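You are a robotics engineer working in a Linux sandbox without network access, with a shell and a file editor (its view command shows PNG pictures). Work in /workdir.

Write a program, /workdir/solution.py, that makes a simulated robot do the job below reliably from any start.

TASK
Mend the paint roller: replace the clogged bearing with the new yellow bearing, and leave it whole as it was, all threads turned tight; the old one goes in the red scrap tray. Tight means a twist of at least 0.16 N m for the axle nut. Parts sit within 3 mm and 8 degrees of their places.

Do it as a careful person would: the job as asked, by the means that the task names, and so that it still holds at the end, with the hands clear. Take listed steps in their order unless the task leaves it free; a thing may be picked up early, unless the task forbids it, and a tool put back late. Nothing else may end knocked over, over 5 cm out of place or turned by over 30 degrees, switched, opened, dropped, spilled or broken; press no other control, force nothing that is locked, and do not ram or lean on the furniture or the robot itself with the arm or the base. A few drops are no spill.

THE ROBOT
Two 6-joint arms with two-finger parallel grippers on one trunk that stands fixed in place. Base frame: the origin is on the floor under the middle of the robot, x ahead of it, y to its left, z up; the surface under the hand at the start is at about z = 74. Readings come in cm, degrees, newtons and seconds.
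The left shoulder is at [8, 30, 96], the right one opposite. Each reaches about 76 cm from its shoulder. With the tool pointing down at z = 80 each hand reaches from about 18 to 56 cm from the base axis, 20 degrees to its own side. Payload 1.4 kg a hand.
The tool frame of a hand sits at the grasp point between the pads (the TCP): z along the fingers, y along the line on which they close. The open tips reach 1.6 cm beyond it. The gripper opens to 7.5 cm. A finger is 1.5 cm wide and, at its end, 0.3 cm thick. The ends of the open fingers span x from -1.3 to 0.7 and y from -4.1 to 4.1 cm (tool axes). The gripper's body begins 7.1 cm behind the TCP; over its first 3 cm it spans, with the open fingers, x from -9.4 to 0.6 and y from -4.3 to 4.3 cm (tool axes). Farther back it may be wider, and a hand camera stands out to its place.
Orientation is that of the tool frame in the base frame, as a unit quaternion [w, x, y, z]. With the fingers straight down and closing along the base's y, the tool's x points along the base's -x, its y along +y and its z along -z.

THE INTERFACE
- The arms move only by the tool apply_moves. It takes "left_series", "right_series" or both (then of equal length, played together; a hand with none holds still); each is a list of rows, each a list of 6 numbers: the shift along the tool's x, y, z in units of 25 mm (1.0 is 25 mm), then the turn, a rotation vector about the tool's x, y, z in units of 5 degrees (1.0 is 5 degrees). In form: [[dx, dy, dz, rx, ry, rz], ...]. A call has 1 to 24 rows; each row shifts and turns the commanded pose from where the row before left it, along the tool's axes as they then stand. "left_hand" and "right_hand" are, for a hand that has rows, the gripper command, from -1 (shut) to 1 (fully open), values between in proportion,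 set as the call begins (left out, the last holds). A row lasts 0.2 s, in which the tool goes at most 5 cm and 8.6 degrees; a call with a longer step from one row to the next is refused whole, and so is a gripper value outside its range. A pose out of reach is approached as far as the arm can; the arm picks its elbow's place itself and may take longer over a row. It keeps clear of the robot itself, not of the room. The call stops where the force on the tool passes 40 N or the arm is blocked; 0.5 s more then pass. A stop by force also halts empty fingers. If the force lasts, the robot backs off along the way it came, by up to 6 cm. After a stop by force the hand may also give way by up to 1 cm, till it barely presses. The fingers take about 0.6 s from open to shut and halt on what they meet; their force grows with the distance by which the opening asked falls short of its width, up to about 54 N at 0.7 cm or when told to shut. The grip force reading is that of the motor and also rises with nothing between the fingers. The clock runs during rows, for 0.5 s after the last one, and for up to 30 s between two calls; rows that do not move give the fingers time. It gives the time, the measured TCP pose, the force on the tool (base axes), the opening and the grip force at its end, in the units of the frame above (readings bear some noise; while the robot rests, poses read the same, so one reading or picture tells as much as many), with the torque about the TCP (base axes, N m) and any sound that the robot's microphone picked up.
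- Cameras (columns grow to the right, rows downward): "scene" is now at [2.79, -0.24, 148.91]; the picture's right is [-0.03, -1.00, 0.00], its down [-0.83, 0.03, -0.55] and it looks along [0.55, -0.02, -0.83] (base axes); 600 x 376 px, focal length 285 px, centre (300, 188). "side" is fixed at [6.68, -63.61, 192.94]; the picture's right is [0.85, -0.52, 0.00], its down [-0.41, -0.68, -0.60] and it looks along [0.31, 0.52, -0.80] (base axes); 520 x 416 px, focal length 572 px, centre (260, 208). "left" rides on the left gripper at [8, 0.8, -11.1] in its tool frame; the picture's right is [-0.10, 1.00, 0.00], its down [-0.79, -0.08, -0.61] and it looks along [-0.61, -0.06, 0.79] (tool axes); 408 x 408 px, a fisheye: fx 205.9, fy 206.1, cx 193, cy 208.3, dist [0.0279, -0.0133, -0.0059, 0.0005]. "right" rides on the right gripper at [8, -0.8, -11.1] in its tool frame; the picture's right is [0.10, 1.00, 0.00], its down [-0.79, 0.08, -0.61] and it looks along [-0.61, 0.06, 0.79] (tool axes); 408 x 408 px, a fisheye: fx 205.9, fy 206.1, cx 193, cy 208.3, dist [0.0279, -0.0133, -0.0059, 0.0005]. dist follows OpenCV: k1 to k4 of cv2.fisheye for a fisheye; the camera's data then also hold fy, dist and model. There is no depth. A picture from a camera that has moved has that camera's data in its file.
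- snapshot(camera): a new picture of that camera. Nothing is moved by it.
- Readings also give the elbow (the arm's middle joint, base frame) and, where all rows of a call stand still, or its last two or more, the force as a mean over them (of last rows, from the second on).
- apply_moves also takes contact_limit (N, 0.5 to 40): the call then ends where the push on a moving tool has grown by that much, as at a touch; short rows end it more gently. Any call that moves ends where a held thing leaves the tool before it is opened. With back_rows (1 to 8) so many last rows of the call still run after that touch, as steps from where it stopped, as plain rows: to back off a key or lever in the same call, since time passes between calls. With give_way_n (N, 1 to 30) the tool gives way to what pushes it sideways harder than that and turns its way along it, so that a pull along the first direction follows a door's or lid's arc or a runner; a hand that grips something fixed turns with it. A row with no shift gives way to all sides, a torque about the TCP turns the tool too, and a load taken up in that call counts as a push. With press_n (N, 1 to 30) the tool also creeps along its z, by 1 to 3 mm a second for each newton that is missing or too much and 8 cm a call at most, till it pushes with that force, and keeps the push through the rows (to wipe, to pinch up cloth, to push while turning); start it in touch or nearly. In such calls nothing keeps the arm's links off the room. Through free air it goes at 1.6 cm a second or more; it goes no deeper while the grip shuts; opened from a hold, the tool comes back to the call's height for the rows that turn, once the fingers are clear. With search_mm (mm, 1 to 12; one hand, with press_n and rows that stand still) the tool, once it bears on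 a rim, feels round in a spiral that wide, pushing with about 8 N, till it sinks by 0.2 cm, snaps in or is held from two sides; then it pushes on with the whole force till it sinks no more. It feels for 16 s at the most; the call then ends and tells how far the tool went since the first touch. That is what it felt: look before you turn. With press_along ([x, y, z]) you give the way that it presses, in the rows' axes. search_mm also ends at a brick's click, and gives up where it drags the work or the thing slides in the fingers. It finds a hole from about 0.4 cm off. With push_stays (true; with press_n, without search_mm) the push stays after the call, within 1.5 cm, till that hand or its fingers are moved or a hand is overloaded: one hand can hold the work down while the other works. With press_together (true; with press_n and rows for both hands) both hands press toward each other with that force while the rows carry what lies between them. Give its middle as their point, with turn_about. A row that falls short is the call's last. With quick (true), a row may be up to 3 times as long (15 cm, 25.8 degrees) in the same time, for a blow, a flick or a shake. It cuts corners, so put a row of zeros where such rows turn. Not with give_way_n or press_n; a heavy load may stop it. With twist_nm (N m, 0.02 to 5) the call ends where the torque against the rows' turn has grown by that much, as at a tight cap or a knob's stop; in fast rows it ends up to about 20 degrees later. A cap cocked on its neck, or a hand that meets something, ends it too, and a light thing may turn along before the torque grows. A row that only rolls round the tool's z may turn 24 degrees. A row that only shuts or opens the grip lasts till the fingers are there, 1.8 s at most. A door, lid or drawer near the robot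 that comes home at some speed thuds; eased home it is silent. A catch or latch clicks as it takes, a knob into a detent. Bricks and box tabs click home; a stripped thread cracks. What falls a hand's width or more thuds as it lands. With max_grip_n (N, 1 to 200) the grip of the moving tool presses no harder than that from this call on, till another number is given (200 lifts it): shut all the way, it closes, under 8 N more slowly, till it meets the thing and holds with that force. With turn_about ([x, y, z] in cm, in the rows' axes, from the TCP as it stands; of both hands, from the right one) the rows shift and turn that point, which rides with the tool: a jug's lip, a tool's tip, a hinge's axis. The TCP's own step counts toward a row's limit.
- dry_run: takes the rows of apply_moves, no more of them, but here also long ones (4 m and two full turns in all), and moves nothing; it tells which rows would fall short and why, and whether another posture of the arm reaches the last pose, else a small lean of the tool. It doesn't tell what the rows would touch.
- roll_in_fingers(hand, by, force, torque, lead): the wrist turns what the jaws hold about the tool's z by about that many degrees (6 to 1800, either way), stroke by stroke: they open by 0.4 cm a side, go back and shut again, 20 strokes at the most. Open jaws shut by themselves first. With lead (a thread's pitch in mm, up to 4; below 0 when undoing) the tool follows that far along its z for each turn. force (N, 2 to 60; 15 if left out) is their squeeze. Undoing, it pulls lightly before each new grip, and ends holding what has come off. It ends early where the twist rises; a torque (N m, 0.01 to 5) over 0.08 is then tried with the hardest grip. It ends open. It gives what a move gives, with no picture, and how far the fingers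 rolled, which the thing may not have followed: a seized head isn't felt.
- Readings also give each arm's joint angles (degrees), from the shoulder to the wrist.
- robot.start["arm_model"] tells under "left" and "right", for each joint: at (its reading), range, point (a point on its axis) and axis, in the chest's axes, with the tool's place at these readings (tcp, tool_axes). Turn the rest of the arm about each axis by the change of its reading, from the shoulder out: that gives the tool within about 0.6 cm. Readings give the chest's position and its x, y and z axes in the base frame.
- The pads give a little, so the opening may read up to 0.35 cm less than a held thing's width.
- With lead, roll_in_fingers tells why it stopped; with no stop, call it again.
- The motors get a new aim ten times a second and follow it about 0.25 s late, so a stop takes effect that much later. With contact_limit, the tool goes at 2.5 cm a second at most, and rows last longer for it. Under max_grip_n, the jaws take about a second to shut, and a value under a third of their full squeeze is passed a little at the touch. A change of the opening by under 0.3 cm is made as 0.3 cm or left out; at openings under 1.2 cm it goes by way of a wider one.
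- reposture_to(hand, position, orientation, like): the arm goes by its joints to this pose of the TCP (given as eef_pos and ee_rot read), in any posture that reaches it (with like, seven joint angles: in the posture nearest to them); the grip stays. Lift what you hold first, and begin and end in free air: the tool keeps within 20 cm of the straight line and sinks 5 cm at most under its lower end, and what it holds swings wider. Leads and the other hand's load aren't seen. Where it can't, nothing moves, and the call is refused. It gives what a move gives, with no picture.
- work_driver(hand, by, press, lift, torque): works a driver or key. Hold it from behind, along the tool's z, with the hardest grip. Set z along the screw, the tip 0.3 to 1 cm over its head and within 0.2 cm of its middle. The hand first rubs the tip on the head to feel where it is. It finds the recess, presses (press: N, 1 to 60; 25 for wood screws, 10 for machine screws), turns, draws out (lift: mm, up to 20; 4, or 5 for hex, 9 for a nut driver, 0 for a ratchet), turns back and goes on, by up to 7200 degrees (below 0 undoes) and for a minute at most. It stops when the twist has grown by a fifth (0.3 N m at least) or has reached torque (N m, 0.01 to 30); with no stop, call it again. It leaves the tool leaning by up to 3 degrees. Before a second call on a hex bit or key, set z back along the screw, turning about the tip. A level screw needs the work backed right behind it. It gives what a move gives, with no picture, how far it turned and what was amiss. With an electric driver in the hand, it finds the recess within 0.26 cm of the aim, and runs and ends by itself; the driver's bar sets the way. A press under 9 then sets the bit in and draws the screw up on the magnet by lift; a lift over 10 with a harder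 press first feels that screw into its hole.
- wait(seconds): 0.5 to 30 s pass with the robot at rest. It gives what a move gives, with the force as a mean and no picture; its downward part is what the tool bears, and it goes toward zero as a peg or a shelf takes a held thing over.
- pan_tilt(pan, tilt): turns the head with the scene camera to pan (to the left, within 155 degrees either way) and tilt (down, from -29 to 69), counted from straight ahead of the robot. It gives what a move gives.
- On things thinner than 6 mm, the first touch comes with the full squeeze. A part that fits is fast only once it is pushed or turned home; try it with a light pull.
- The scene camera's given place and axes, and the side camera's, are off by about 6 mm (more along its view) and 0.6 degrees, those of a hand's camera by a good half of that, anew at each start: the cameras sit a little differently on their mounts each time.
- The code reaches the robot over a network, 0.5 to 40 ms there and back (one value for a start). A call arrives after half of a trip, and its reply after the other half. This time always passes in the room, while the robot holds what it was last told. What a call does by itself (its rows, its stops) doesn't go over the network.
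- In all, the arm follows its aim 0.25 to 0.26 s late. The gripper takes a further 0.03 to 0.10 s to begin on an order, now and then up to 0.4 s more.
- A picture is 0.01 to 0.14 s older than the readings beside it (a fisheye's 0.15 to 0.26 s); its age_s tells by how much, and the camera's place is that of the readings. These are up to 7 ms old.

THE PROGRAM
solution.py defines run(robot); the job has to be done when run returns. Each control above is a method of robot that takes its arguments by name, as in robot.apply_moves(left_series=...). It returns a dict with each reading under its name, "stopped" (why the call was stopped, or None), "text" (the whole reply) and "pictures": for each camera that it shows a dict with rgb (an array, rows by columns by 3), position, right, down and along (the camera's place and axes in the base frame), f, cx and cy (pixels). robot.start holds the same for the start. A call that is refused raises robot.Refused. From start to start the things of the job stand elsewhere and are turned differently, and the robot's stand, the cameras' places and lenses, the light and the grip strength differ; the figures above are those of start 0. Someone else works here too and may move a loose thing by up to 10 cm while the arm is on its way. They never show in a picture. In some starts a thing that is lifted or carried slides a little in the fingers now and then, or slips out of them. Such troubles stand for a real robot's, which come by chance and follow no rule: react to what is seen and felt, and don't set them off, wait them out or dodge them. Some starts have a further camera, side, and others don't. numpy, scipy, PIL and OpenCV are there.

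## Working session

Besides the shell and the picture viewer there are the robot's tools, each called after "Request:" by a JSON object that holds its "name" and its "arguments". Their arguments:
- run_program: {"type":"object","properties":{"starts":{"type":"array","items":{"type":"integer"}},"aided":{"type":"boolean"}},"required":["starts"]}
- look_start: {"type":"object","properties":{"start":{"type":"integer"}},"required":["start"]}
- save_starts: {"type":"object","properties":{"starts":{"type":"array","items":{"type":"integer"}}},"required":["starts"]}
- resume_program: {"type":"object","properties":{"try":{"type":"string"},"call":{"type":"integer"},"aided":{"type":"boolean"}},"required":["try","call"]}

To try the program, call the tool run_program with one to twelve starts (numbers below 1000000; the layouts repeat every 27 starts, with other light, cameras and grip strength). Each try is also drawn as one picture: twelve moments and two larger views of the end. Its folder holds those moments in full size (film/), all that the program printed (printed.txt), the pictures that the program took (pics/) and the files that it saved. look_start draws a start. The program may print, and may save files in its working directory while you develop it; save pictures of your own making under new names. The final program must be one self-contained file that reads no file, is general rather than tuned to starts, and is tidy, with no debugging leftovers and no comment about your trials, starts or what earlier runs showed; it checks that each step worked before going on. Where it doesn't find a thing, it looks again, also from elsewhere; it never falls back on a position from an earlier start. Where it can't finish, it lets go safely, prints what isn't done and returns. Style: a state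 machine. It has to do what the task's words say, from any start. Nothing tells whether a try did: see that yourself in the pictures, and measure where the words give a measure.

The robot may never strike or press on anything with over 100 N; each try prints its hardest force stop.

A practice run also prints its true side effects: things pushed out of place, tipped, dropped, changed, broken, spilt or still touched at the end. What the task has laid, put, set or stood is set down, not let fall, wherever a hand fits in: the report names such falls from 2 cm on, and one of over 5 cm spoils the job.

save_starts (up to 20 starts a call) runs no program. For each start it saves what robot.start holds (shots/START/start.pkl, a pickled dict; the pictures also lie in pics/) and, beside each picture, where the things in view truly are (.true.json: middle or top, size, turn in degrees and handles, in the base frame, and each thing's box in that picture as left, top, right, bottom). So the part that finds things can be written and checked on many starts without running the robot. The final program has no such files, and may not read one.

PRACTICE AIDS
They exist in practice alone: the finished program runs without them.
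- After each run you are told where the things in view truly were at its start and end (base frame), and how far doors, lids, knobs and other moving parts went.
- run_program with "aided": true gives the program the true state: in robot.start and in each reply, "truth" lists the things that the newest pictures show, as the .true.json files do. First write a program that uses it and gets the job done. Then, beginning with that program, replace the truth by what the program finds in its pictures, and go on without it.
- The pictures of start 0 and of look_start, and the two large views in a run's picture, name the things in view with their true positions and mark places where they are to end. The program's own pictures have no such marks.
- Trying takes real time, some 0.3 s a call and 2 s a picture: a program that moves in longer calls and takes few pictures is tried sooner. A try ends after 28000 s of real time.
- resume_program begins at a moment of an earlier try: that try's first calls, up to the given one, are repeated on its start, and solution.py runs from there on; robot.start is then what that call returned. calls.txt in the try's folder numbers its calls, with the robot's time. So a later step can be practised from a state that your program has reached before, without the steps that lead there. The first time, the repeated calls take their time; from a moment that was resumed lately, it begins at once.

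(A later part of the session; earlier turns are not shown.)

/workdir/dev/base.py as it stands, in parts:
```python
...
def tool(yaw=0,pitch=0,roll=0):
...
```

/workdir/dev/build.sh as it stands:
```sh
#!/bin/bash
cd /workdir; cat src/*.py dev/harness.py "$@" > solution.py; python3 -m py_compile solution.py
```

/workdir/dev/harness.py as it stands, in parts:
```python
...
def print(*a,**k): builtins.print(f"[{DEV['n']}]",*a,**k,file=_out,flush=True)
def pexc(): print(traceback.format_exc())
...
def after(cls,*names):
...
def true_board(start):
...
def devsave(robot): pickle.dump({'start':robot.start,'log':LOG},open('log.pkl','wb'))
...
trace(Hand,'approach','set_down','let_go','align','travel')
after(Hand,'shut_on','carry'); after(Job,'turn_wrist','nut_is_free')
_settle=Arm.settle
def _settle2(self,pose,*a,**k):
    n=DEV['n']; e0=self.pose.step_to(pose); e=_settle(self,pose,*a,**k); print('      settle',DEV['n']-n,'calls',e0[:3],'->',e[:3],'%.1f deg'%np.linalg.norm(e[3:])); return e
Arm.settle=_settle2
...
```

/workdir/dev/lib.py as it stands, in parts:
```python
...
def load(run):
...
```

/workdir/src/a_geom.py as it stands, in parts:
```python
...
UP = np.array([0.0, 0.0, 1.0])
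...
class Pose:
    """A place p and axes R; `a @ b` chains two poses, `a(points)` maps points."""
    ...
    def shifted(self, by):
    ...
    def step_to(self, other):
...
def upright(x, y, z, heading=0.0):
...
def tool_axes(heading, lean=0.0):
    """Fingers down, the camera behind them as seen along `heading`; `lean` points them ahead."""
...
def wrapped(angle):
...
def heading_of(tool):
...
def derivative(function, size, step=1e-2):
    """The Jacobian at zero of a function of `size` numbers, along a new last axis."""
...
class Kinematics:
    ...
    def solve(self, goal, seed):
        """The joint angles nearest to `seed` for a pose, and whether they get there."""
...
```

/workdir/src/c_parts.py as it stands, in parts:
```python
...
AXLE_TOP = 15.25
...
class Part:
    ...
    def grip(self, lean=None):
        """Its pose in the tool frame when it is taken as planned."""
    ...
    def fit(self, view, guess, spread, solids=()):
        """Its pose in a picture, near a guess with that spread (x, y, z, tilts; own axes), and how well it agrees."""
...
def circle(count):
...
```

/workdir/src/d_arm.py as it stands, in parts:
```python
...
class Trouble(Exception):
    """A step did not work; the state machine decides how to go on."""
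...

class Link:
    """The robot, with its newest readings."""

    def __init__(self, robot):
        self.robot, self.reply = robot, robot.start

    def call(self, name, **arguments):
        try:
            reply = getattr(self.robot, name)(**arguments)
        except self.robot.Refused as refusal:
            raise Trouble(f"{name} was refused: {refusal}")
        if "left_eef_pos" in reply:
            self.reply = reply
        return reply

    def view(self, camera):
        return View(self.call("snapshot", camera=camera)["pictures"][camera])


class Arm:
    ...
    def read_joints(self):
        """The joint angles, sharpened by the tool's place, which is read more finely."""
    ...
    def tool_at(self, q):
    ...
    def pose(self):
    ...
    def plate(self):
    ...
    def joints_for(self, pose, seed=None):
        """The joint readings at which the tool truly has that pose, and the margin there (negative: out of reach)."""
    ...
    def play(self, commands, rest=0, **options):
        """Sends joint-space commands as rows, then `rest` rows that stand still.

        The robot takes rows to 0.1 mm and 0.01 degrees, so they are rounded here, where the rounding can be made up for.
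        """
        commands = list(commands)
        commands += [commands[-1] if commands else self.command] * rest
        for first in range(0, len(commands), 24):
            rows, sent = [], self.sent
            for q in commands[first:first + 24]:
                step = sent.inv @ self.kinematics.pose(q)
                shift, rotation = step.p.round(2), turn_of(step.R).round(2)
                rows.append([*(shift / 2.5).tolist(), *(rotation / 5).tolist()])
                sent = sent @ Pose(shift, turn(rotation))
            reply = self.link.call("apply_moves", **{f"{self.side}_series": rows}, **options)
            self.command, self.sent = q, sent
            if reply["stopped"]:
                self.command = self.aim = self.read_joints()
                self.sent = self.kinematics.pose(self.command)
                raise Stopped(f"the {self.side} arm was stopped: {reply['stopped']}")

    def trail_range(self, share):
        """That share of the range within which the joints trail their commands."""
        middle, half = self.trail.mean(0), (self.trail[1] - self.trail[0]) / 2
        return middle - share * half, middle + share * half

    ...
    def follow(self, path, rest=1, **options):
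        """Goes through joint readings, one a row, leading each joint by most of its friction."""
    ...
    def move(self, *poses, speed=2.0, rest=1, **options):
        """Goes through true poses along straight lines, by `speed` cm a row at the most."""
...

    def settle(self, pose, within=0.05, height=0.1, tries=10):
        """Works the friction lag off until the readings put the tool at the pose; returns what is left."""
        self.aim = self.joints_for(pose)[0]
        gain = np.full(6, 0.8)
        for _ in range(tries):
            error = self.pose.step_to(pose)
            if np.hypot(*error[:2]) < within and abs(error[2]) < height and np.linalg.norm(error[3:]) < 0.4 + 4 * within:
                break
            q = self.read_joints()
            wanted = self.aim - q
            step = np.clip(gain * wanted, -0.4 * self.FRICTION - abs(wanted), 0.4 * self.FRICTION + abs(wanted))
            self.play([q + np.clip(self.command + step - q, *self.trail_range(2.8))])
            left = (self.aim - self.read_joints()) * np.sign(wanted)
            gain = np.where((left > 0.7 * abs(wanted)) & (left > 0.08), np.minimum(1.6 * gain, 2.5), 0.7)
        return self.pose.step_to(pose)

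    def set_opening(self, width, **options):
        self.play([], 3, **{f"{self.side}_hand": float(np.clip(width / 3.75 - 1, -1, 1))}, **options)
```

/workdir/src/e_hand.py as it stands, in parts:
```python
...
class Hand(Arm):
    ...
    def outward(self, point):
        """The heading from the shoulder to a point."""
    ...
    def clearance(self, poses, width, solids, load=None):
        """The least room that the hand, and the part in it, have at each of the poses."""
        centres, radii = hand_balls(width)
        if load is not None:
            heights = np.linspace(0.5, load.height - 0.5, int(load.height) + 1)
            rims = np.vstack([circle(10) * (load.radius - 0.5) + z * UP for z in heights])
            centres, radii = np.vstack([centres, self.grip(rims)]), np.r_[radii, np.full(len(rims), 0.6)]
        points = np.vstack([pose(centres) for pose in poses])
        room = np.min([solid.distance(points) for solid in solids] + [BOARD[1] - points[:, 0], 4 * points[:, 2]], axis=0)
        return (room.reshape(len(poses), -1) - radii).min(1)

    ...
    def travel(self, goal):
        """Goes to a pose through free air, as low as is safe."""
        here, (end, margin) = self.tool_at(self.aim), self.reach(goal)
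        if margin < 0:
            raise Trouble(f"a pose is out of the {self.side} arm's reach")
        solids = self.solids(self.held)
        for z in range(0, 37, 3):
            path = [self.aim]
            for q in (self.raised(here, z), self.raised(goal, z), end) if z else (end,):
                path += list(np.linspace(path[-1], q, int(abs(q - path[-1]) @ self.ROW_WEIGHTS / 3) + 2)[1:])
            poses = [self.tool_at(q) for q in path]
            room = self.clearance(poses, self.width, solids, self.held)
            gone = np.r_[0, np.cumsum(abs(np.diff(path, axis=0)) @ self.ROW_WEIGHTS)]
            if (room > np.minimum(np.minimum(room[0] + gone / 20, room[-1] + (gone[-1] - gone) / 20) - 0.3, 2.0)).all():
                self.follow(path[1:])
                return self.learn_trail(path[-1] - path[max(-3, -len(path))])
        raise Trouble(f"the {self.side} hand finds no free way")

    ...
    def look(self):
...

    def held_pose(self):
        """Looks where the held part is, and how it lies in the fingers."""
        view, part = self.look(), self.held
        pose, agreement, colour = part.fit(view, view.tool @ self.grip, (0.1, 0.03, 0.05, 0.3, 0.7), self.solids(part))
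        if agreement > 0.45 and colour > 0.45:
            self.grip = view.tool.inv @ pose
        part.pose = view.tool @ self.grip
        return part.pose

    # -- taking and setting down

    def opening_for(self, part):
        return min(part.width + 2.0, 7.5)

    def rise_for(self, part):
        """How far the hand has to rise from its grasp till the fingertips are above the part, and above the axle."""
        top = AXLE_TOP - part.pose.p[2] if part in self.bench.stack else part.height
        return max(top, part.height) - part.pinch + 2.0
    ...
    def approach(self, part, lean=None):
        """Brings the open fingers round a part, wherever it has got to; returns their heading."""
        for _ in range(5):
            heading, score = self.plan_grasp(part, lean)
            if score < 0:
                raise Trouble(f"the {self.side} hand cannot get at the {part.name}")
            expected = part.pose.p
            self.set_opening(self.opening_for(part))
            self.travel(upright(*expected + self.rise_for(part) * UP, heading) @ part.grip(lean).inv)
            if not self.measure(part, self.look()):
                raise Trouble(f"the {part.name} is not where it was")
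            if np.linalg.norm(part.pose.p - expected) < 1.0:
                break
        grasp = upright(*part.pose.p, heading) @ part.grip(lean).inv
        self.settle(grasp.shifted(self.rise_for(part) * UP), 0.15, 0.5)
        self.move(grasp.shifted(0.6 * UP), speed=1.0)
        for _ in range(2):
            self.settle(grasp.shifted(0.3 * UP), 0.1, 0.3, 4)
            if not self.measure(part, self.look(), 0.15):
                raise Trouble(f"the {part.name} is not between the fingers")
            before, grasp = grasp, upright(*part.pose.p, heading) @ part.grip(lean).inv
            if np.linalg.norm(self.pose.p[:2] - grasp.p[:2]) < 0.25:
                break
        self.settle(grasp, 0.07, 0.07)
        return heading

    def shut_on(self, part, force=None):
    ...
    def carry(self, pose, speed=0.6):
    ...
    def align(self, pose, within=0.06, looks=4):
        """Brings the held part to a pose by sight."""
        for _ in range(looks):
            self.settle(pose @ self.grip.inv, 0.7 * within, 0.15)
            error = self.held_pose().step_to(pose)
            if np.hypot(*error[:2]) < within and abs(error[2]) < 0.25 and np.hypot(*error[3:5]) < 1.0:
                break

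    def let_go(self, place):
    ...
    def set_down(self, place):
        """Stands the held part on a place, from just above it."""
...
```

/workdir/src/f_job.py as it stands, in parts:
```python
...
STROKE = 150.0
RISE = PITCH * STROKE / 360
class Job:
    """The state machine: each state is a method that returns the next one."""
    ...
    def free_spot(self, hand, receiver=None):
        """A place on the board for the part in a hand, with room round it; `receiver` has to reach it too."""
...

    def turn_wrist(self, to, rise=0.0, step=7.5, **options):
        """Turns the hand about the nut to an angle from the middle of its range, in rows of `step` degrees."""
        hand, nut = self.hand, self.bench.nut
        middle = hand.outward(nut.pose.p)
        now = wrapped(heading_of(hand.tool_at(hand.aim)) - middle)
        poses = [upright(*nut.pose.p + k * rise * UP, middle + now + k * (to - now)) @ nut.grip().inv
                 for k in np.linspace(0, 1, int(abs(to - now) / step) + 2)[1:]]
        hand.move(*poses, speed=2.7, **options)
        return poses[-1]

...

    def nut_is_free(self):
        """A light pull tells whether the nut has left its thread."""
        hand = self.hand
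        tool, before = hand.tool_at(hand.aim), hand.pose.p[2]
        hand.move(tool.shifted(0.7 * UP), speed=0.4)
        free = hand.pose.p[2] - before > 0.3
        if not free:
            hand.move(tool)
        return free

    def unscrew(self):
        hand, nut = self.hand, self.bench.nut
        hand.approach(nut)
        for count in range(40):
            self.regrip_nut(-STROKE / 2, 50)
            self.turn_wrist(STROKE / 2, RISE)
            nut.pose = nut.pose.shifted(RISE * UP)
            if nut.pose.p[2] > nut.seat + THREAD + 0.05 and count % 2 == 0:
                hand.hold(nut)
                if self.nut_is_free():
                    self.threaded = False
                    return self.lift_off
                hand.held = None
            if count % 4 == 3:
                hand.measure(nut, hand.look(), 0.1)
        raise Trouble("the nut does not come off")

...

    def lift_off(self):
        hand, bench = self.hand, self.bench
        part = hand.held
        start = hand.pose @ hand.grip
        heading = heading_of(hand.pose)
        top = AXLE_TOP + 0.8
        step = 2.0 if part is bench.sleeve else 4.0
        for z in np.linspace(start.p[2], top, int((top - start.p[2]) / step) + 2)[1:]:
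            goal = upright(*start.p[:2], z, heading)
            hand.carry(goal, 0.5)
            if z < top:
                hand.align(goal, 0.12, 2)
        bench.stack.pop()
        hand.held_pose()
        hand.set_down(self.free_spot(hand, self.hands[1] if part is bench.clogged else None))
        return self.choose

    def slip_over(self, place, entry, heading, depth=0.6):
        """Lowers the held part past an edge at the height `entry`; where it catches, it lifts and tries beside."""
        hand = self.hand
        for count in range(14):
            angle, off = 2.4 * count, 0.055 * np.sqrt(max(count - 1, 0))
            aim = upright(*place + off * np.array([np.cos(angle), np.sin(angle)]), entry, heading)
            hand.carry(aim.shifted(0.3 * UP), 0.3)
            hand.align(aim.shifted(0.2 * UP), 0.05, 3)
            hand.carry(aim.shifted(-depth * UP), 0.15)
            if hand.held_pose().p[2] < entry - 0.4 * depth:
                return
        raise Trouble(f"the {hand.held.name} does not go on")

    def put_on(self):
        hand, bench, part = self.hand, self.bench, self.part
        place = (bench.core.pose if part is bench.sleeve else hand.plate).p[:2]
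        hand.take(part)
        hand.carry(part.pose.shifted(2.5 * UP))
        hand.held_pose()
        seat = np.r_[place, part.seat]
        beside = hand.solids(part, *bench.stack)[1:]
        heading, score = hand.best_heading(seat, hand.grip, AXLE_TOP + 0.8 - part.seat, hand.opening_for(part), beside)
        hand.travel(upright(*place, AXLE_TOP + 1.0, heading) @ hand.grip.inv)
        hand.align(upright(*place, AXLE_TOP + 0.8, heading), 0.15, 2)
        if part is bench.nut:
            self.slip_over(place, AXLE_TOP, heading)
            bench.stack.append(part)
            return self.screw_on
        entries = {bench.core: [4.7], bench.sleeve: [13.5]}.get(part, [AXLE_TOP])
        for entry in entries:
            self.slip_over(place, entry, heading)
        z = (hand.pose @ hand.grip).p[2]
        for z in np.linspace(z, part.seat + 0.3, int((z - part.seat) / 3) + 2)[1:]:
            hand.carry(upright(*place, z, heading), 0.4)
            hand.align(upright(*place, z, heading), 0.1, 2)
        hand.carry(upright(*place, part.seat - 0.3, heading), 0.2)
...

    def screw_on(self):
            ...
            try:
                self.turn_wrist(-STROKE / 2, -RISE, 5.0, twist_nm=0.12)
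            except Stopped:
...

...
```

```bash
cd /workdir && cat runs/019_start10/out.txt | tail -5; cat > /tmp/pl.py <<'EOF'
import pickle,numpy as np,cv2,sys
np.set_printoptions(precision=2, suppress=True, linewidth=220)
rec=pickle.load(open('/workdir/runs/019_start10/rec.pkl','rb'))
S=[r for r in rec if r[0]=='stair']
im=np.full((600,900,3),255,np.uint8)
for j in range(6):
    ox,oy=(j%3)*300+150,(j//3)*300+150; sc=45 if j in(1,2,3) else 70 if j else 130
    cv2.line(im,(ox-140,oy+140),(ox+140,oy-140),(200,200,200))
    for r in S: cv2.circle(im,(int(ox+sc*r[1][-1][j]),int(oy-sc*r[3][j])),1,(200,0,0),-1)
    cv2.putText(im,'j%d  %d px/deg'%(j+1,sc),(ox-140,oy-130),0,.4,(0,0,0))
cv2.imwrite('/tmp/m.png',im)
for r in rec:
    if r[0].startswith('pulse'): print(r[0],r[3]-r[2])
    elif r[0][:4] in('ramp','dith'): print(r[0],r[3])
EOF
python3 /tmp/pl.py
```

```text
[1] travel [ 0.  0. 20.]
pulse1.0 [ 0.   -0.16  0.23  0.02  0.    0.22]
pulse1.0 [-0.01 -0.01 -0.01  0.32 -0.01 -0.01]
pulse1.0 [-0.01 -0.03  0.07  0.05  0.12  0.04]
pulse-1.0 [-0.   -0.01 -0.38 -0.07  0.17  0.05]
pulse-1.0 [-0.09 -0.02 -0.02 -0.07 -0.06 -0.09]
pulse-1.0 [ 0.07  0.03 -0.16 -0.04 -0.01  0.04]
pulse1.2 [ 0.16 -0.09  0.18  0.2   0.19  0.22]
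pulse1.2 [ 0.01 -0.11  0.29  0.14  0.21  0.33]
pulse1.2 [-0.14  0.04  0.05  0.23  0.19  0.14]
pulse-1.2 [-0.05 -0.01 -0.28 -0.    0.01 -0.02]
pulse-1.2 [-0.11  0.05 -0.26 -0.01 -0.1   0.01]
pulse-1.2 [ 0.02  0.15 -0.56  0.06 -0.1  -0.26]
pulse1.4 [-0.11 -0.33  0.55  0.05  0.09  0.17]
pulse1.4 [ 0.04 -0.02 -0.31  0.18  0.24  0.05]
pulse1.4 [ 0.   -0.01  0.02  0.02  0.16  0.1 ]
pulse-1.4 [-0.04  0.1  -0.03 -0.27 -0.1  -0.23]
pulse-1.4 [ 0.07  0.12  0.   -0.24 -0.12 -0.07]
pulse-1.4 [-0.01  0.24 -0.62  0.03 -0.15 -0.21]
pulse1.6 [ 0.16 -0.19  0.31  0.07  0.26  0.23]
pulse1.6 [ 0.07 -0.01  0.    0.23  0.12  0.19]
pulse1.6 [ 0.21 -0.07  0.1   0.47  0.19  0.57]
pulse-1.6 [ 0.08  0.09 -0.42  0.1  -0.01 -0.06]
pulse-1.6 [-0.01  0.22 -0.57  0.   -0.2  -0.11]
pulse-1.6 [-0.07  0.13 -0.37 -0.07 -0.17 -0.4 ]
pulse1.8 [ 0.05 -0.43  0.33  0.2   0.11  0.13]
pulse1.8 [-0.2  -0.2   0.16  0.27 -0.06  0.07]
pulse1.8 [ 0.01 -0.54  0.78  0.16  0.14  0.28]
pulse-1.8 [-0.05 -0.08 -0.03 -0.25 -0.03 -0.3 ]
pulse-1.8 [ 0.18  0.04 -0.18 -0.17 -0.03 -0.08]
pulse-1.8 [ 0.08  0.13 -0.38 -0.2  -0.1  -0.01]
pulse2.0 [ 0.26 -0.12  0.1   0.61  0.27  0.44]
pulse2.0 [ 0.04 -0.1   0.05  0.27  0.21  0.39]
pulse2.0 [ 0.17 -0.52  0.35  0.07  0.24  0.45]
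pulse-2.0 [-0.19  0.51 -0.3  -0.22 -0.17 -0.25]
pulse-2.0 [-0.03  0.15 -0.13 -0.43 -0.09 -0.34]
pulse-2.0 [ 0.04  0.29 -0.05 -0.61 -0.04 -0.08]
pulse2.3 [ 0.1  -0.26  0.38  0.41  0.42  0.29]
pulse2.3 [ 0.25 -0.45  0.7   0.04  0.28  0.32]
pulse2.3 [ 0.09 -0.19  0.42  0.18  0.33  0.56]
pulse-2.3 [-0.15  0.62  0.14 -0.77 -0.08 -0.28]
pulse-2.3 [ 0.02  0.1  -0.06 -0.58 -0.09 -0.31]
pulse-2.3 [-0.13  0.39 -0.69  0.03 -0.11 -0.28]
pulse2.6 [ 0.11 -0.35  0.33  0.39  0.47  0.2 ]
pulse2.6 [ 0.01 -0.86  0.81  0.08  0.27  0.32]
pulse2.6 [ 0.22 -0.64  0.31  0.13  0.19  0.41]
pulse-2.6 [-0.05  0.87 -0.21 -0.57 -0.32 -0.23]
pulse-2.6 [ 0.08  0.46 -0.27 -0.51 -0.14 -0.12]
pulse-2.6 [-0.05  0.8   0.   -0.65 -0.14 -0.28]
ramp0.1_1 [0.06 0.53 0.17 0.19 0.04 0.08]
ramp0.1_1 [ 0.11 -0.    0.56 -0.22 -0.05  0.33]
ramp0.1_1 [-0.03  0.22  0.31  0.02 -0.17  0.1 ]
ramp0.1_1 [ 0.03  0.1   0.22 -0.14 -0.12  0.03]
ramp0.1_-1 [-0.09  0.19 -0.31 -0.15 -0.1  -0.09]
ramp0.1_-1 [ 0.09  0.08 -0.02 -0.38  0.29  0.04]
ramp0.1_-1 [-0.13  0.15 -0.09 -0.08  0.06 -0.12]
ramp0.1_-1 [-0.03  0.12 -0.31 -0.41 -0.18 -0.12]
ramp0.2_1 [-0.08  0.24  0.38  0.29 -0.09  0.14]
ramp0.2_1 [-0.05  0.22  0.39  0.08 -0.29 -0.06]
ramp0.2_1 [-0.04  0.14  0.3   0.04 -0.28 -0.01]
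ramp0.2_1 [ 0.07  0.17  0.3  -0.14 -0.05  0.2 ]
ramp0.2_-1 [-0.16  0.03  0.05 -0.11 -0.03 -0.13]
ramp0.2_-1 [-0.12  0.43 -0.68  0.03  0.23 -0.23]
ramp0.2_-1 [ 0.02  0.47 -0.53  0.09 -0.   -0.09]
ramp0.2_-1 [ 0.02  0.32 -0.33  0.22  0.26 -0.11]
ramp0.4_1 [-0.11  0.13  0.2   0.1  -0.12  0.01]
ramp0.4_1 [-0.08 -0.09  0.73 -0.12 -0.08  0.13]
ramp0.4_1 [-0.09 -0.08  0.36 -0.15 -0.11  0.02]
ramp0.4_1 [-0.07  0.11  0.33 -0.02  0.09  0.07]
ramp0.4_-1 [-0.06  0.26 -0.09  0.14  0.3   0.13]
ramp0.4_-1 [-0.05  0.12 -0.15  0.1  -0.09 -0.02]
ramp0.4_-1 [ 0.06  0.3  -0.61 -0.23  0.31  0.06]
ramp0.4_-1 [ 0.1   0.52 -0.62  0.31  0.05 -0.06]
ramp0.8_1 [0.05 0.04 0.03 0.2  0.11 0.02]
ramp0.8_1 [ 0.13  0.25 -0.01  0.24  0.2  -0.1 ]
ramp0.8_1 [-0.05 -0.2   0.49 -0.13 -0.2   0.09]
ramp0.8_1 [0.01 0.   0.34 0.08 0.15 0.32]
ramp0.8_-1 [-0.06  0.05  0.3  -0.33 -0.11 -0.02]
ramp0.8_-1 [ 0.11  0.55 -0.38  0.19  0.05  0.22]
ramp0.8_-1 [ 0.07  0.08 -0.41  0.08  0.07 -0.07]
ramp0.8_-1 [-0.01  0.2  -0.07  0.02  0.21 -0.12]
dith2 [-0.    0.12  0.2  -0.09 -0.    0.  ]
dith2 [ 0.09  0.11  0.07 -0.26  0.12  0.04]
dith2 [ 0.11  0.21  0.03  0.02  0.1  -0.  ]
dith2 [ 0.13  0.2   0.45 -0.32  0.1   0.11]
dith2 [-0.06  0.07 -0.08  0.    0.01 -0.19]
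dith2 [ 0.01  0.03  0.27 -0.21  0.11  0.11]
dith2 [ 0.03  0.33  0.29 -0.19  0.09 -0.15]
dith2 [ 0.01  0.28  0.26 -0.04  0.1  -0.06]
dith4 [ 0.08 -0.09 -0.06  0.05  0.02 -0.12]
dith4 [-0.13  0.23  0.31 -0.2  -0.01 -0.22]
dith4 [ 0.    0.16  0.11 -0.02 -0.01 -0.21]
dith4 [ 0.04  0.    0.07  0.18  0.21 -0.05]
dith4 [ 0.03 -0.25  0.28 -0.14  0.01  0.02]
dith4 [-0.04  0.51 -0.12 -0.08  0.01  0.09]
dith4 [-0.08  0.25  0.2   0.08 -0.03 -0.08]
dith4 [ 0.22  0.2   0.01 -0.07  0.24  0.14]
dith3 [-0.05 -0.    0.39 -0.17  0.12  0.08]
dith3 [ 0.06 -0.07  0.11 -0.11  0.19  0.07]
dith3 [0.05 0.26 0.13 0.16 0.2  0.07]
dith3 [ 0.04  0.01  0.07  0.07  0.1  -0.09]
dith3 [ 0.09 -0.03 -0.43 -0.03  0.25  0.2 ]
dith3 [ 0.12  0.41 -0.2   0.02  0.21  0.11]
dith3 [ 0.07  0.06  0.   -0.24  0.2   0.18]
dith3 [-0.14  0.01 -0.18 -0.01  0.07 -0.23]
```

View /tmp/m.png

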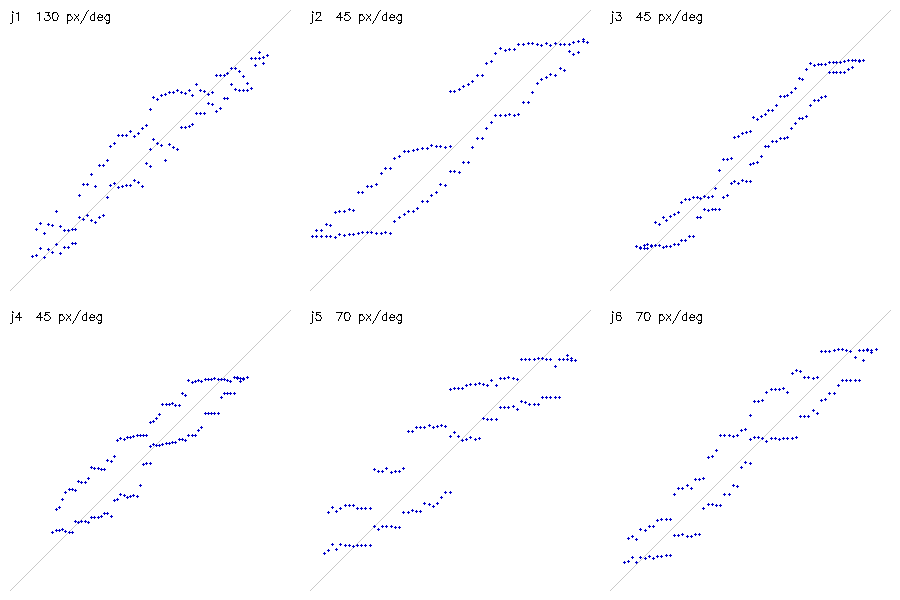

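```bash
cd /workdir
python3 - <<'EOF'
s=open('/workdir/src/d_arm.py').read()
a=s.index("    def settle(self"); b=s.index("    def set_opening")
new='''    def settle(self, pose, within=0.05, height=0.1, tip=Pose(), tries=12):
        """Brings the tool, or a `tip` that rides on it, to a pose by the readings; returns the error that is left.

        The joints stick and slip, so they are nudged by short pulses from the middle of their friction's range.
        """
        scale = 1 / np.array([within, within, height] + [0.7 + 4 * within] * 3)
        middle, half = self.trail.mean(0), (self.trail[1] - self.trail[0]) / 2
        boost = np.ones(6)
        for _ in range(tries):
            q = self.read_joints()
            here = self.tool_at(q) @ tip
            error = here.step_to(pose) * scale
            if max(np.hypot(*error[:2]), abs(error[2]), np.linalg.norm(error[3:])) < 1:
                break
            step = fewest_steps(derivative(lambda d: here.step_to(self.tool_at(q + d) @ tip) * scale, 6), error)
            far = abs(step) > 0.5
            pulse = np.sign(step) * half * boost + np.where(far, 1.0, 2.3) * step
            rows = [far * pulse] * (2 * far.any()) + [pulse, far * step]
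            self.play([q + middle + row for row in rows])
            stuck = (self.read_joints() - q) * np.sign(step) < 0.3 * abs(step)
            boost = np.where(stuck, np.minimum(boost + 0.25, 2.0), 1.0)
        self.aim = self.read_joints()
        return (self.pose @ tip).step_to(pose)

'''
s=s[:a]+new+s[b:]
s=s.replace('''class Link:''','''def fewest_steps(J, error, scatter=0.1):
    """The joint steps that best undo an error, given that each joint that moves adds its scatter."""
    best, least = np.zeros(6), np.inf
    for choice in range(1, 64):
        used = (choice >> np.arange(6)) & 1
        A = J * used
        step = np.linalg.solve(A.T @ A + np.eye(6), A.T @ error)
        cost = ((error - A @ step) ** 2).sum() + (A ** 2).sum(0) @ (scatter + 0.2 * abs(step)) ** 2
        if cost < least:
            best, least = step, cost
    return best


class Link:''')
s=s.replace('''        for first in range(0, len(commands), 24):
            rows, sent = [], self.sent
            for q in commands[first:first + 24]:''','''        commands = self.in_rows(commands)
        for first in range(0, len(commands), 24):
            rows, sent = [], self.sent
            for q in commands[first:first + 24]:''')
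s=s.replace('''    def trail_range(''','''    def in_rows(self, commands):
        """The commands, with those split that ask more than a row can do."""
        rows, last = [], self.command
        for q in commands:
            step = self.kinematics.pose(last).step_to(self.kinematics.pose(q))
            count = int(max(np.linalg.norm(step[:3]) / 4.8, np.linalg.norm(step[3:]) / 8.45)) + 1
            rows += list(np.linspace(last, q, count + 1)[1:])
            last = q
        return rows

    def trail_range(''')
open('/workdir/src/d_arm.py','w').write(s)
s=open('/workdir/dev/harness.py').read()
s=s.replace("e0=self.pose.step_to(pose);","e0=(self.pose@k.get('tip',Pose())).step_to(pose);")
open('/workdir/dev/harness.py','w').write(s)
EOF
cat > dev/e11.py <<'EOF'
def run(robot):
  try:
    job=Job(robot); start=robot.start; B=true_board(start); DEV['B']=B
    for h in job.hands: h.board=B
    a=job.hands[0]; a.move(a.pose.shifted(B.R.T@[-3,0,7]))
    hd=a.outward(np.zeros(3)); rng=np.random.default_rng(0)
    for k in range(8):
        a.travel(Pose(np.r_[rng.uniform(-5,5,2),rng.uniform(20,26)],tool_axes(hd+rng.uniform(-50,50),rng.uniform(10,30))))
    print(a.trail)
    for k in range(24):
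        P=Pose(np.r_[rng.uniform(-1,1,2),20],tool_axes(hd+rng.uniform(-50,50),10))
        a.move(P.shifted(2*UP)); a.move(P,speed=0.6); a.settle(P,0.05,0.1)
        if k%2:
            p=a.pose; q=a.read_joints(); a.follow([q+np.array([0,d,0,0,0,0]) for d in (.25,.5,.75,1.0)],0); print('j2 only',p.step_to(a.pose),a.read_joints()-q)
        else:
            p=a.pose; a.move(p.shifted(-.6*UP),speed=.15,rest=0); print('plain  ',p.step_to(a.pose))
  except Exception: pexc()
  finally: devsave(robot)
EOF
dev/build.sh dev/e11.py
```

```text
(no output)
```

Request:
{"name": "run_program", "arguments": {"starts": [10], "aided": true}}

```text
start 10: the program ran to its end; ended at 246 s after 186 calls; force stops 0; side effects: none; picture: runs/020_start10/film.png
truly, at the start (base frame, cm): new yellow bearing middle [43.2, 0.7, 75.7], turned 127.0 degrees; short roller sleeve middle [43.0, 23.0, 83.3], turned -90.0 degrees; black end bearing middle [43.0, 23.0, 88.3], turned -90.0 degrees; axle nut middle [43.0, 23.0, 89.7], turned -90.0 degrees; clogged bearing middle [43.0, 23.0, 78.7], turned -90.0 degrees; roller scrap top [51.0, -28.5, 75.3], turned -90.0 degrees; red scrap tray middle [51.0, -28.5, 76.0], turned -90.0 degrees; clamped roller frame middle [50.7, 23.0, 82.6], turned -90.0 degrees; roller work board middle [52.0, -3.0, 74.4], turned -90.0 degrees; wax pot middle [74.7, 32.0, 77.1], turned -90.0 degrees; green touch-up pot middle [74.7, 24.0, 77.5], turned -90.0 degrees
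truly, at the end (base frame, cm): new yellow bearing middle [43.2, 0.7, 75.7], turned 127.0 degrees; short roller sleeve middle [43.0, 23.0, 83.3], turned -90.0 degrees; black end bearing middle [43.0, 23.0, 88.3], turned -90.0 degrees; axle nut middle [43.0, 23.0, 89.7], turned -90.0 degrees; clogged bearing middle [43.0, 23.0, 78.7], turned -90.0 degrees; roller scrap top [51.0, -28.5, 75.3], turned -90.0 degrees; red scrap tray middle [51.0, -28.5, 76.0], turned -90.0 degrees; clamped roller frame middle [50.7, 23.0, 82.6], turned -90.0 degrees; roller work board middle [52.0, -3.0, 74.4], turned -90.0 degrees; green touch-up pot middle [74.7, 24.0, 77.5], turned -90.0 degrees; wax pot middle [74.7, 32.0, 77.1], turned -90.0 degrees; orange touch-up pot middle [84.7, 24.0, 77.5], turned -90.0 degrees
```

```bash
cd /workdir && grep -v travel runs/020_start10/out.txt
```

```text
[9] [[-0.2  -0.84 -0.89 -0.55 -0.49 -0.43]
 [ 0.26  0.73  0.62  0.76  0.53  0.41]]
[15]       settle 4 calls [ 0.09 -0.13  0.05] -> [ 0.04 -0.02  0.  ] 0.7 deg
[16] plain   [-0.1  -0.02 -0.73  0.04  0.2  -0.09]
[30]       settle 12 calls [-0.05 -0.04 -0.23] -> [0.03 0.02 0.02] 0.9 deg
[31] j2 only [-0.01  0.04 -0.53  0.18  0.85  0.05] [-0.05  0.89 -0.03  0.02  0.03  0.  ]
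[36]       settle 3 calls [ 0.09 -0.02  0.16] -> [-0.02  0.03 -0.02] 0.4 deg
[37] plain   [-0.03 -0.03 -0.56 -0.02 -0.01 -0.02]
[41]       settle 2 calls [ 0.02  0.07 -0.14] -> [ 0.04  0.02 -0.02] 0.6 deg
[42] j2 only [-0.06  0.   -0.48  0.13  0.81  0.06] [ 0.    0.72  0.05  0.04 -0.01  0.06]
[45]       settle 1 calls [ 0.14 -0.04 -0.08] -> [ 0.02 -0.01 -0.06] 0.1 deg
[46] plain   [-0.07  0.05 -0.42  0.09  0.1   0.01]
[56]       settle 8 calls [0.18 0.03 0.24] -> [ 0.01  0.01 -0.04] 0.7 deg
[57] j2 only [-0.03 -0.01 -0.4   0.13  0.69 -0.17] [ 0.03  0.67 -0.01  0.03 -0.01 -0.14]
[60]       settle 1 calls [ 0.03  0.06 -0.02] -> [ 0.02 -0.01 -0.1 ] 0.2 deg
[61] plain   [-0.11  0.04 -0.82  0.09  0.16  0.  ]
[67]       settle 4 calls [ 0.14 -0.04  0.36] -> [-0.   -0.01  0.07] 0.8 deg
[68] j2 only [-0.07  0.02 -0.63  0.17  1.12  0.24] [-0.04  1.02  0.01  0.1  -0.03  0.2 ]
[73]       settle 3 calls [ 0.19 -0.12  0.06] -> [ 0.04  0.02 -0.02] 0.2 deg
[74] plain   [-0.16  0.02 -0.71  0.03  0.29  0.01]
[83]       settle 7 calls [ 0.12 -0.08  0.24] -> [-0.04 -0.01 -0.04] 0.8 deg
[84] j2 only [-0.05 -0.03 -0.44  0.18  0.76  0.07] [ 0.07  0.71 -0.03  0.08  0.04  0.13]
[86]       settle 0 calls [ 0.05 -0.02  0.05] -> [ 0.05 -0.02  0.05] 0.1 deg
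[87] plain   [-0.11  0.17 -0.64  0.24  0.25  0.15]
[90]       settle 1 calls [ 0.06  0.07 -0.28] -> [ 0.05  0.01 -0.08] 0.5 deg
[91] j2 only [-0.03  0.01 -0.41  0.11  0.57  0.  ] [-0.01  0.55  0.14 -0.11 -0.01 -0.01]
[96]       settle 3 calls [0.1  0.01 0.17] -> [0.04 0.01 0.07] 0.5 deg
[97] plain   [-0.12 -0.04 -0.84 -0.03  0.19 -0.08]
[104]       settle 5 calls [ 0.1  -0.01  0.03] -> [0.03 0.03 0.04] 0.5 deg
[105] j2 only [ 0.03  0.08 -0.52  0.14  0.79  0.08] [-0.13  0.88 -0.05 -0.02 -0.01 -0.05]
[112]       settle 5 calls [0.06 0.16 0.06] -> [ 0.01  0.04 -0.09] 0.8 deg
[113] plain   [-0.06  0.04 -0.71  0.08  0.11  0.01]
[118]       settle 3 calls [0.06 0.07 0.16] -> [0.01 0.   0.07] 0.9 deg
[119] j2 only [-0.05 -0.06 -0.48  0.07  0.76  0.01] [ 0.08  0.71  0.08 -0.02 -0.03  0.1 ]
[122]       settle 1 calls [ 0.12 -0.06  0.15] -> [-0.03  0.04 -0.08] 0.3 deg
[123] plain   [ 0.07  0.08 -0.59 -0.01 -0.13  0.12]
[127]       settle 2 calls [ 0.03  0.11 -0.01] -> [ 0.04  0.02 -0.07] 0.4 deg
[128] j2 only [ 0.02  0.1  -0.57  0.1   0.88  0.16] [-0.18  0.94 -0.07  0.02 -0.06 -0.01]
[135]       settle 5 calls [ 0.09 -0.01  0.24] -> [ 0.02  0.   -0.02] 0.3 deg
[136] plain   [-0.14  0.07 -0.72 -0.02  0.31  0.09]
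[150]       settle 12 calls [ 0.04 -0.05 -0.17] -> [ 0.01 -0.06  0.04] 1.0 deg
[151] j2 only [-0.01  0.1  -0.46  0.24  0.65  0.06] [-0.08  0.66  0.1  -0.08  0.14 -0.03]
[158]       settle 5 calls [-0.03  0.04  0.12] -> [-0.02  0.01 -0.03] 0.8 deg
[159] plain   [-0.07  0.04 -0.8   0.06  0.1   0.02]
[163]       settle 2 calls [ 0.08  0.01 -0.2 ] -> [ 0.02 -0.03  0.01] 0.3 deg
[164] j2 only [ 0.04  0.   -0.66  0.21  0.83 -0.04] [ 0.01  1.01  0.03 -0.19  0.05 -0.04]
[170]       settle 4 calls [ 0.11 -0.17 -0.03] -> [ 0.01 -0.05 -0.  ] 0.4 deg
[171] plain   [-0.17  0.05 -0.83  0.09  0.27 -0.  ]
[185]       settle 12 calls [ 0.15 -0.08  0.18] -> [-0.01 -0.03 -0.05] 0.4 deg
[186] j2 only [-0.1  -0.03 -0.65  0.27  1.19 -0.  ] [ 0.09  1.06 -0.02  0.17  0.04  0.08]
```

```bash
cd /workdir && python3 - <<'EOF'
s=open('/workdir/src/e_hand.py').read()
s=s.replace('''            heights = np.linspace(0.5, load.height - 0.5, int(load.height) + 1)
            rims = np.vstack([circle(10) * (load.radius - 0.5) + z * UP for z in heights])
''','''            disc = np.vstack([circle(14) * (load.radius - 0.5), circle(6) * (load.radius - 0.5) / 2, np.zeros(3)])
            rims = np.vstack([disc + z * UP for z in np.linspace(0.5, load.height - 0.5, int(load.height) + 1)])
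''')
s=s.replace('''            poses = [self.tool_at(q) for q in path]
            room = self.clearance(poses, self.width, solids, self.held)
            gone = np.r_[0, np.cumsum(abs(np.diff(path, axis=0)) @ self.ROW_WEIGHTS)]
            if (room > np.minimum(np.minimum(room[0] + gone / 20, room[-1] + (gone[-1] - gone) / 20) - 0.3, 2.0)).all():
''','''            fine = np.vstack([np.linspace(a, b, 2, endpoint=False) for a, b in zip(path, path[1:])] + [end])
            room = self.clearance([self.tool_at(q) for q in fine], self.width, solids, self.held)
            gone = np.r_[0, np.cumsum(abs(np.diff(fine, axis=0)) @ self.ROW_WEIGHTS)]
            if (room > np.minimum(np.minimum(room[0] + gone / 12, room[-1] + (gone[-1] - gone) / 12) - 0.25, 2.0)).all():
''')
a=s.index("    def held_pose"); b=s.index("    # -- taking and setting down")
s=s[:a]+'''    def held_pose(self):
        """Looks where the held part is, and how it lies in the fingers, in which it may have slid."""
        view, part = self.look(), self.held
        guess, solids = view.tool @ self.grip, self.solids(part)
        pose, agreement, colour = part.fit(view, guess, (0.1, 0.03, 0.05, 0.3, 0.7), solids)
        if agreement < 0.8 or np.linalg.norm(pose.p - guess.p) > 0.15:
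            slid = part.fit(view, guess, (0.3, 0.04, 0.08 * part.height + 0.15, 0.5, 4.0), solids)
            if slid[1] > agreement + 0.05:
                pose, agreement, colour = slid
        if agreement > 0.45 and colour > 0.45:
            self.grip = view.tool.inv @ pose
        part.pose = view.tool @ self.grip
        return part.pose

'''+s[b:]
s=s.replace("self.settle(grasp.shifted(0.3 * UP), 0.1, 0.3, 4)","self.settle(grasp.shifted(0.4 * UP), 0.12, 0.2)")
s=s.replace("self.settle(grasp, 0.07, 0.07)","self.settle(grasp, 0.08, 0.07)")
s=s.replace('''            self.settle(pose @ self.grip.inv, 0.7 * within, 0.15)
            error = self.held_pose().step_to(pose)
            if np.hypot(*error[:2]) < within and abs(error[2]) < 0.25 and np.hypot(*error[3:5]) < 1.0:
                break
''','''            self.settle(pose, 0.8 * within, 0.1 + within / 2, self.grip)
            error = self.held_pose().step_to(pose)
            if np.hypot(*error[:2]) < within and abs(error[2]) < 0.15 + within and np.hypot(*error[3:5]) < 1.0 + 4 * within:
                break

    def tap(self, pose, depth, within):
        """Lowers the held part from just above a pose to below it; tells whether it went down.

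        Only the shoulder moves, so that the other joints keep the aim by their friction.
        """
        q = self.joints_for(pose @ self.grip.inv)[0]
        down = np.eye(6)[1] / (pose.p[2] - (self.tool_at(q + np.eye(6)[1]) @ self.grip).p[2])
        above = self.tool_at(q - 0.3 * down) @ self.grip
        self.carry(above.shifted(0.1 * UP), 0.3)
        self.align(above, within, 3)
        q = self.read_joints()
        way = (self.pose @ self.grip).p[2] - pose.p[2] + depth
        self.follow([q + d * down for d in np.linspace(0, way, 6)[1:]])
        return (self.pose @ self.grip).p[2] < pose.p[2] - 0.4 * depth
''')
open('/workdir/src/e_hand.py','w').write(s)

s=open('/workdir/src/f_job.py').read()
a=s.index("    def turn_wrist"); b=s.index("    def nut_is_free")
s=s[:a]+'''    def at_nut(self, angle, rise=0.0):
        """The tool's pose on the nut, at an angle from the middle of the wrist's range."""
        nut = self.bench.nut
        return upright(*nut.pose.p + rise * UP, self.hand.outward(nut.pose.p) + angle) @ nut.grip().inv

    def turn_wrist(self, to, rise=(0.0, 0.0), step=7.5, **options):
        """Turns the hand about the nut to an angle, in rows of `step` degrees, going from one height to another."""
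        hand = self.hand
        now = wrapped(heading_of(hand.tool_at(hand.aim)) - hand.outward(self.bench.nut.pose.p))
        hand.move(*[self.at_nut(*row) for row in np.linspace((now, rise[0]), (to, rise[1]), int(abs(to - now) / step) + 2)],
                  speed=2.7, **options)

    def regrip_nut(self, angle, force):
        hand, nut = self.hand, self.bench.nut
        hand.set_opening(nut.width + 1.2)
        self.turn_wrist(angle, (0.5, 0.5))
        hand.move(self.at_nut(angle, 0.1), speed=0.2, rest=0)
        hand.settle(self.at_nut(angle), 0.12, 0.1)
        hand.shut_on(nut, force)

'''+s[b:]
s=s.replace("self.turn_wrist(STROKE / 2, RISE)","self.turn_wrist(STROKE / 2, (0, RISE))")
s=s.replace("self.turn_wrist(-STROKE / 2, -RISE, 5.0, twist_nm=0.12)","self.turn_wrist(-STROKE / 2, (-0.1, -0.1 - RISE), 5.0, twist_nm=0.12)")
a=s.index("    def lift_off"); b=s.index("    def put_on")
s=s[:a]+'''    def lift_off(self):
        hand, bench = self.hand, self.bench
        part = hand.held
        start = hand.pose @ hand.grip
        heading = heading_of(hand.pose)
        place = start.p[:2] if part is bench.core else hand.plate.p[:2]
        top = AXLE_TOP + 1.5
        step = 2.0 if part is bench.sleeve else 4.0
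        for z in np.linspace(start.p[2], top, int((top - start.p[2]) / step) + 2)[1:]:
            goal = upright(*place, z, heading)
            hand.carry(goal, 0.4)
            if z < top:
                hand.align(goal, 0.12, 2)
        bench.stack.pop()
        hand.held_pose()
        hand.set_down(self.free_spot(hand, self.hands[1] if part is bench.clogged else None))
        return self.choose

    def slip_over(self, place, entry, heading, depth=0.6):
        """Lowers the held part past an edge at the height `entry`; where it catches, it lifts and tries beside."""
        hand = self.hand
        for count in range(20):
            angle, off = 2.4 * count, 0.05 * np.sqrt(max(count - 1, 0))
            went = hand.tap(upright(*place + off * np.array([np.cos(angle), np.sin(angle)]), entry, heading), depth, 0.06)
            if hand.held_pose().p[2] < entry - 0.4 * depth and went:
                return
        raise Trouble(f"the {hand.held.name} does not go on")

'''+s[b:]
s=s.replace("hand.travel(upright(*place, AXLE_TOP + 1.0, heading) @ hand.grip.inv)\n        hand.align(upright(*place, AXLE_TOP + 0.8, heading), 0.15, 2)","hand.travel(upright(*place, AXLE_TOP + 1.5, heading) @ hand.grip.inv)\n        hand.align(upright(*place, AXLE_TOP + 1.2, heading), 0.2, 2)")
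s=s.replace("AXLE_TOP + 0.8 - part.seat","AXLE_TOP + 1.5 - part.seat")
open('/workdir/src/f_job.py','w').write(s)
s=open('/workdir/dev/harness.py').read()
s=s.replace("k.get('tip',Pose())","(a[2] if len(a)>2 else Pose())").replace("after(Hand,'shut_on','carry')","after(Hand,'shut_on','carry','tap')")
open('/workdir/dev/harness.py','w').write(s)
EOF
dev/build.sh dev/aided.py
```

```text
(no output)
```

Request:
{"name": "run_program", "arguments": {"starts": [10], "aided": true}}

```text
start 10: the program ran to its end; ended at 1558 s after 1057 calls; force stops 0; side effects: none; picture: runs/021_start10/film.png
truly, at the start (base frame, cm): new yellow bearing middle [43.2, 0.7, 75.7], turned 127.0 degrees; short roller sleeve middle [43.0, 23.0, 83.3], turned -90.0 degrees; black end bearing middle [43.0, 23.0, 88.3], turned -90.0 degrees; axle nut middle [43.0, 23.0, 89.7], turned -90.0 degrees; clogged bearing middle [43.0, 23.0, 78.7], turned -90.0 degrees; roller scrap top [51.0, -28.5, 75.3], turned -90.0 degrees; red scrap tray middle [51.0, -28.5, 76.0], turned -90.0 degrees; clamped roller frame middle [50.7, 23.0, 82.6], turned -90.0 degrees; roller work board middle [52.0, -3.0, 74.4], turned -90.0 degrees; wax pot middle [74.7, 32.0, 77.1], turned -90.0 degrees; green touch-up pot middle [74.7, 24.0, 77.5], turned -90.0 degrees
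truly, at the end (base frame, cm): new yellow bearing middle [43.1, 22.9, 78.7], turned -25.0 degrees; short roller sleeve middle [43.2, 22.9, 83.3], turned -88.0 degrees; black end bearing middle [43.1, 22.9, 88.3], turned -89.0 degrees; axle nut middle [43.1, 22.9, 89.7], turned -124.0 degrees; clogged bearing middle [39.2, 7.0, 75.7], turned -122.0 degrees; roller scrap top [51.0, -28.5, 75.3], turned -90.0 degrees; clamped roller frame middle [50.8, 22.9, 82.6], turned -90.0 degrees; red scrap tray middle [51.0, -28.5, 76.0], turned -90.0 degrees; roller work board middle [52.0, -3.0, 74.4], turned -90.0 degrees; green touch-up pot middle [74.7, 24.0, 77.5], turned -90.0 degrees; wax pot middle [74.7, 32.0, 77.1], turned -90.0 degrees; orange touch-up pot middle [84.7, 24.0, 77.5], turned -90.0 degrees
```

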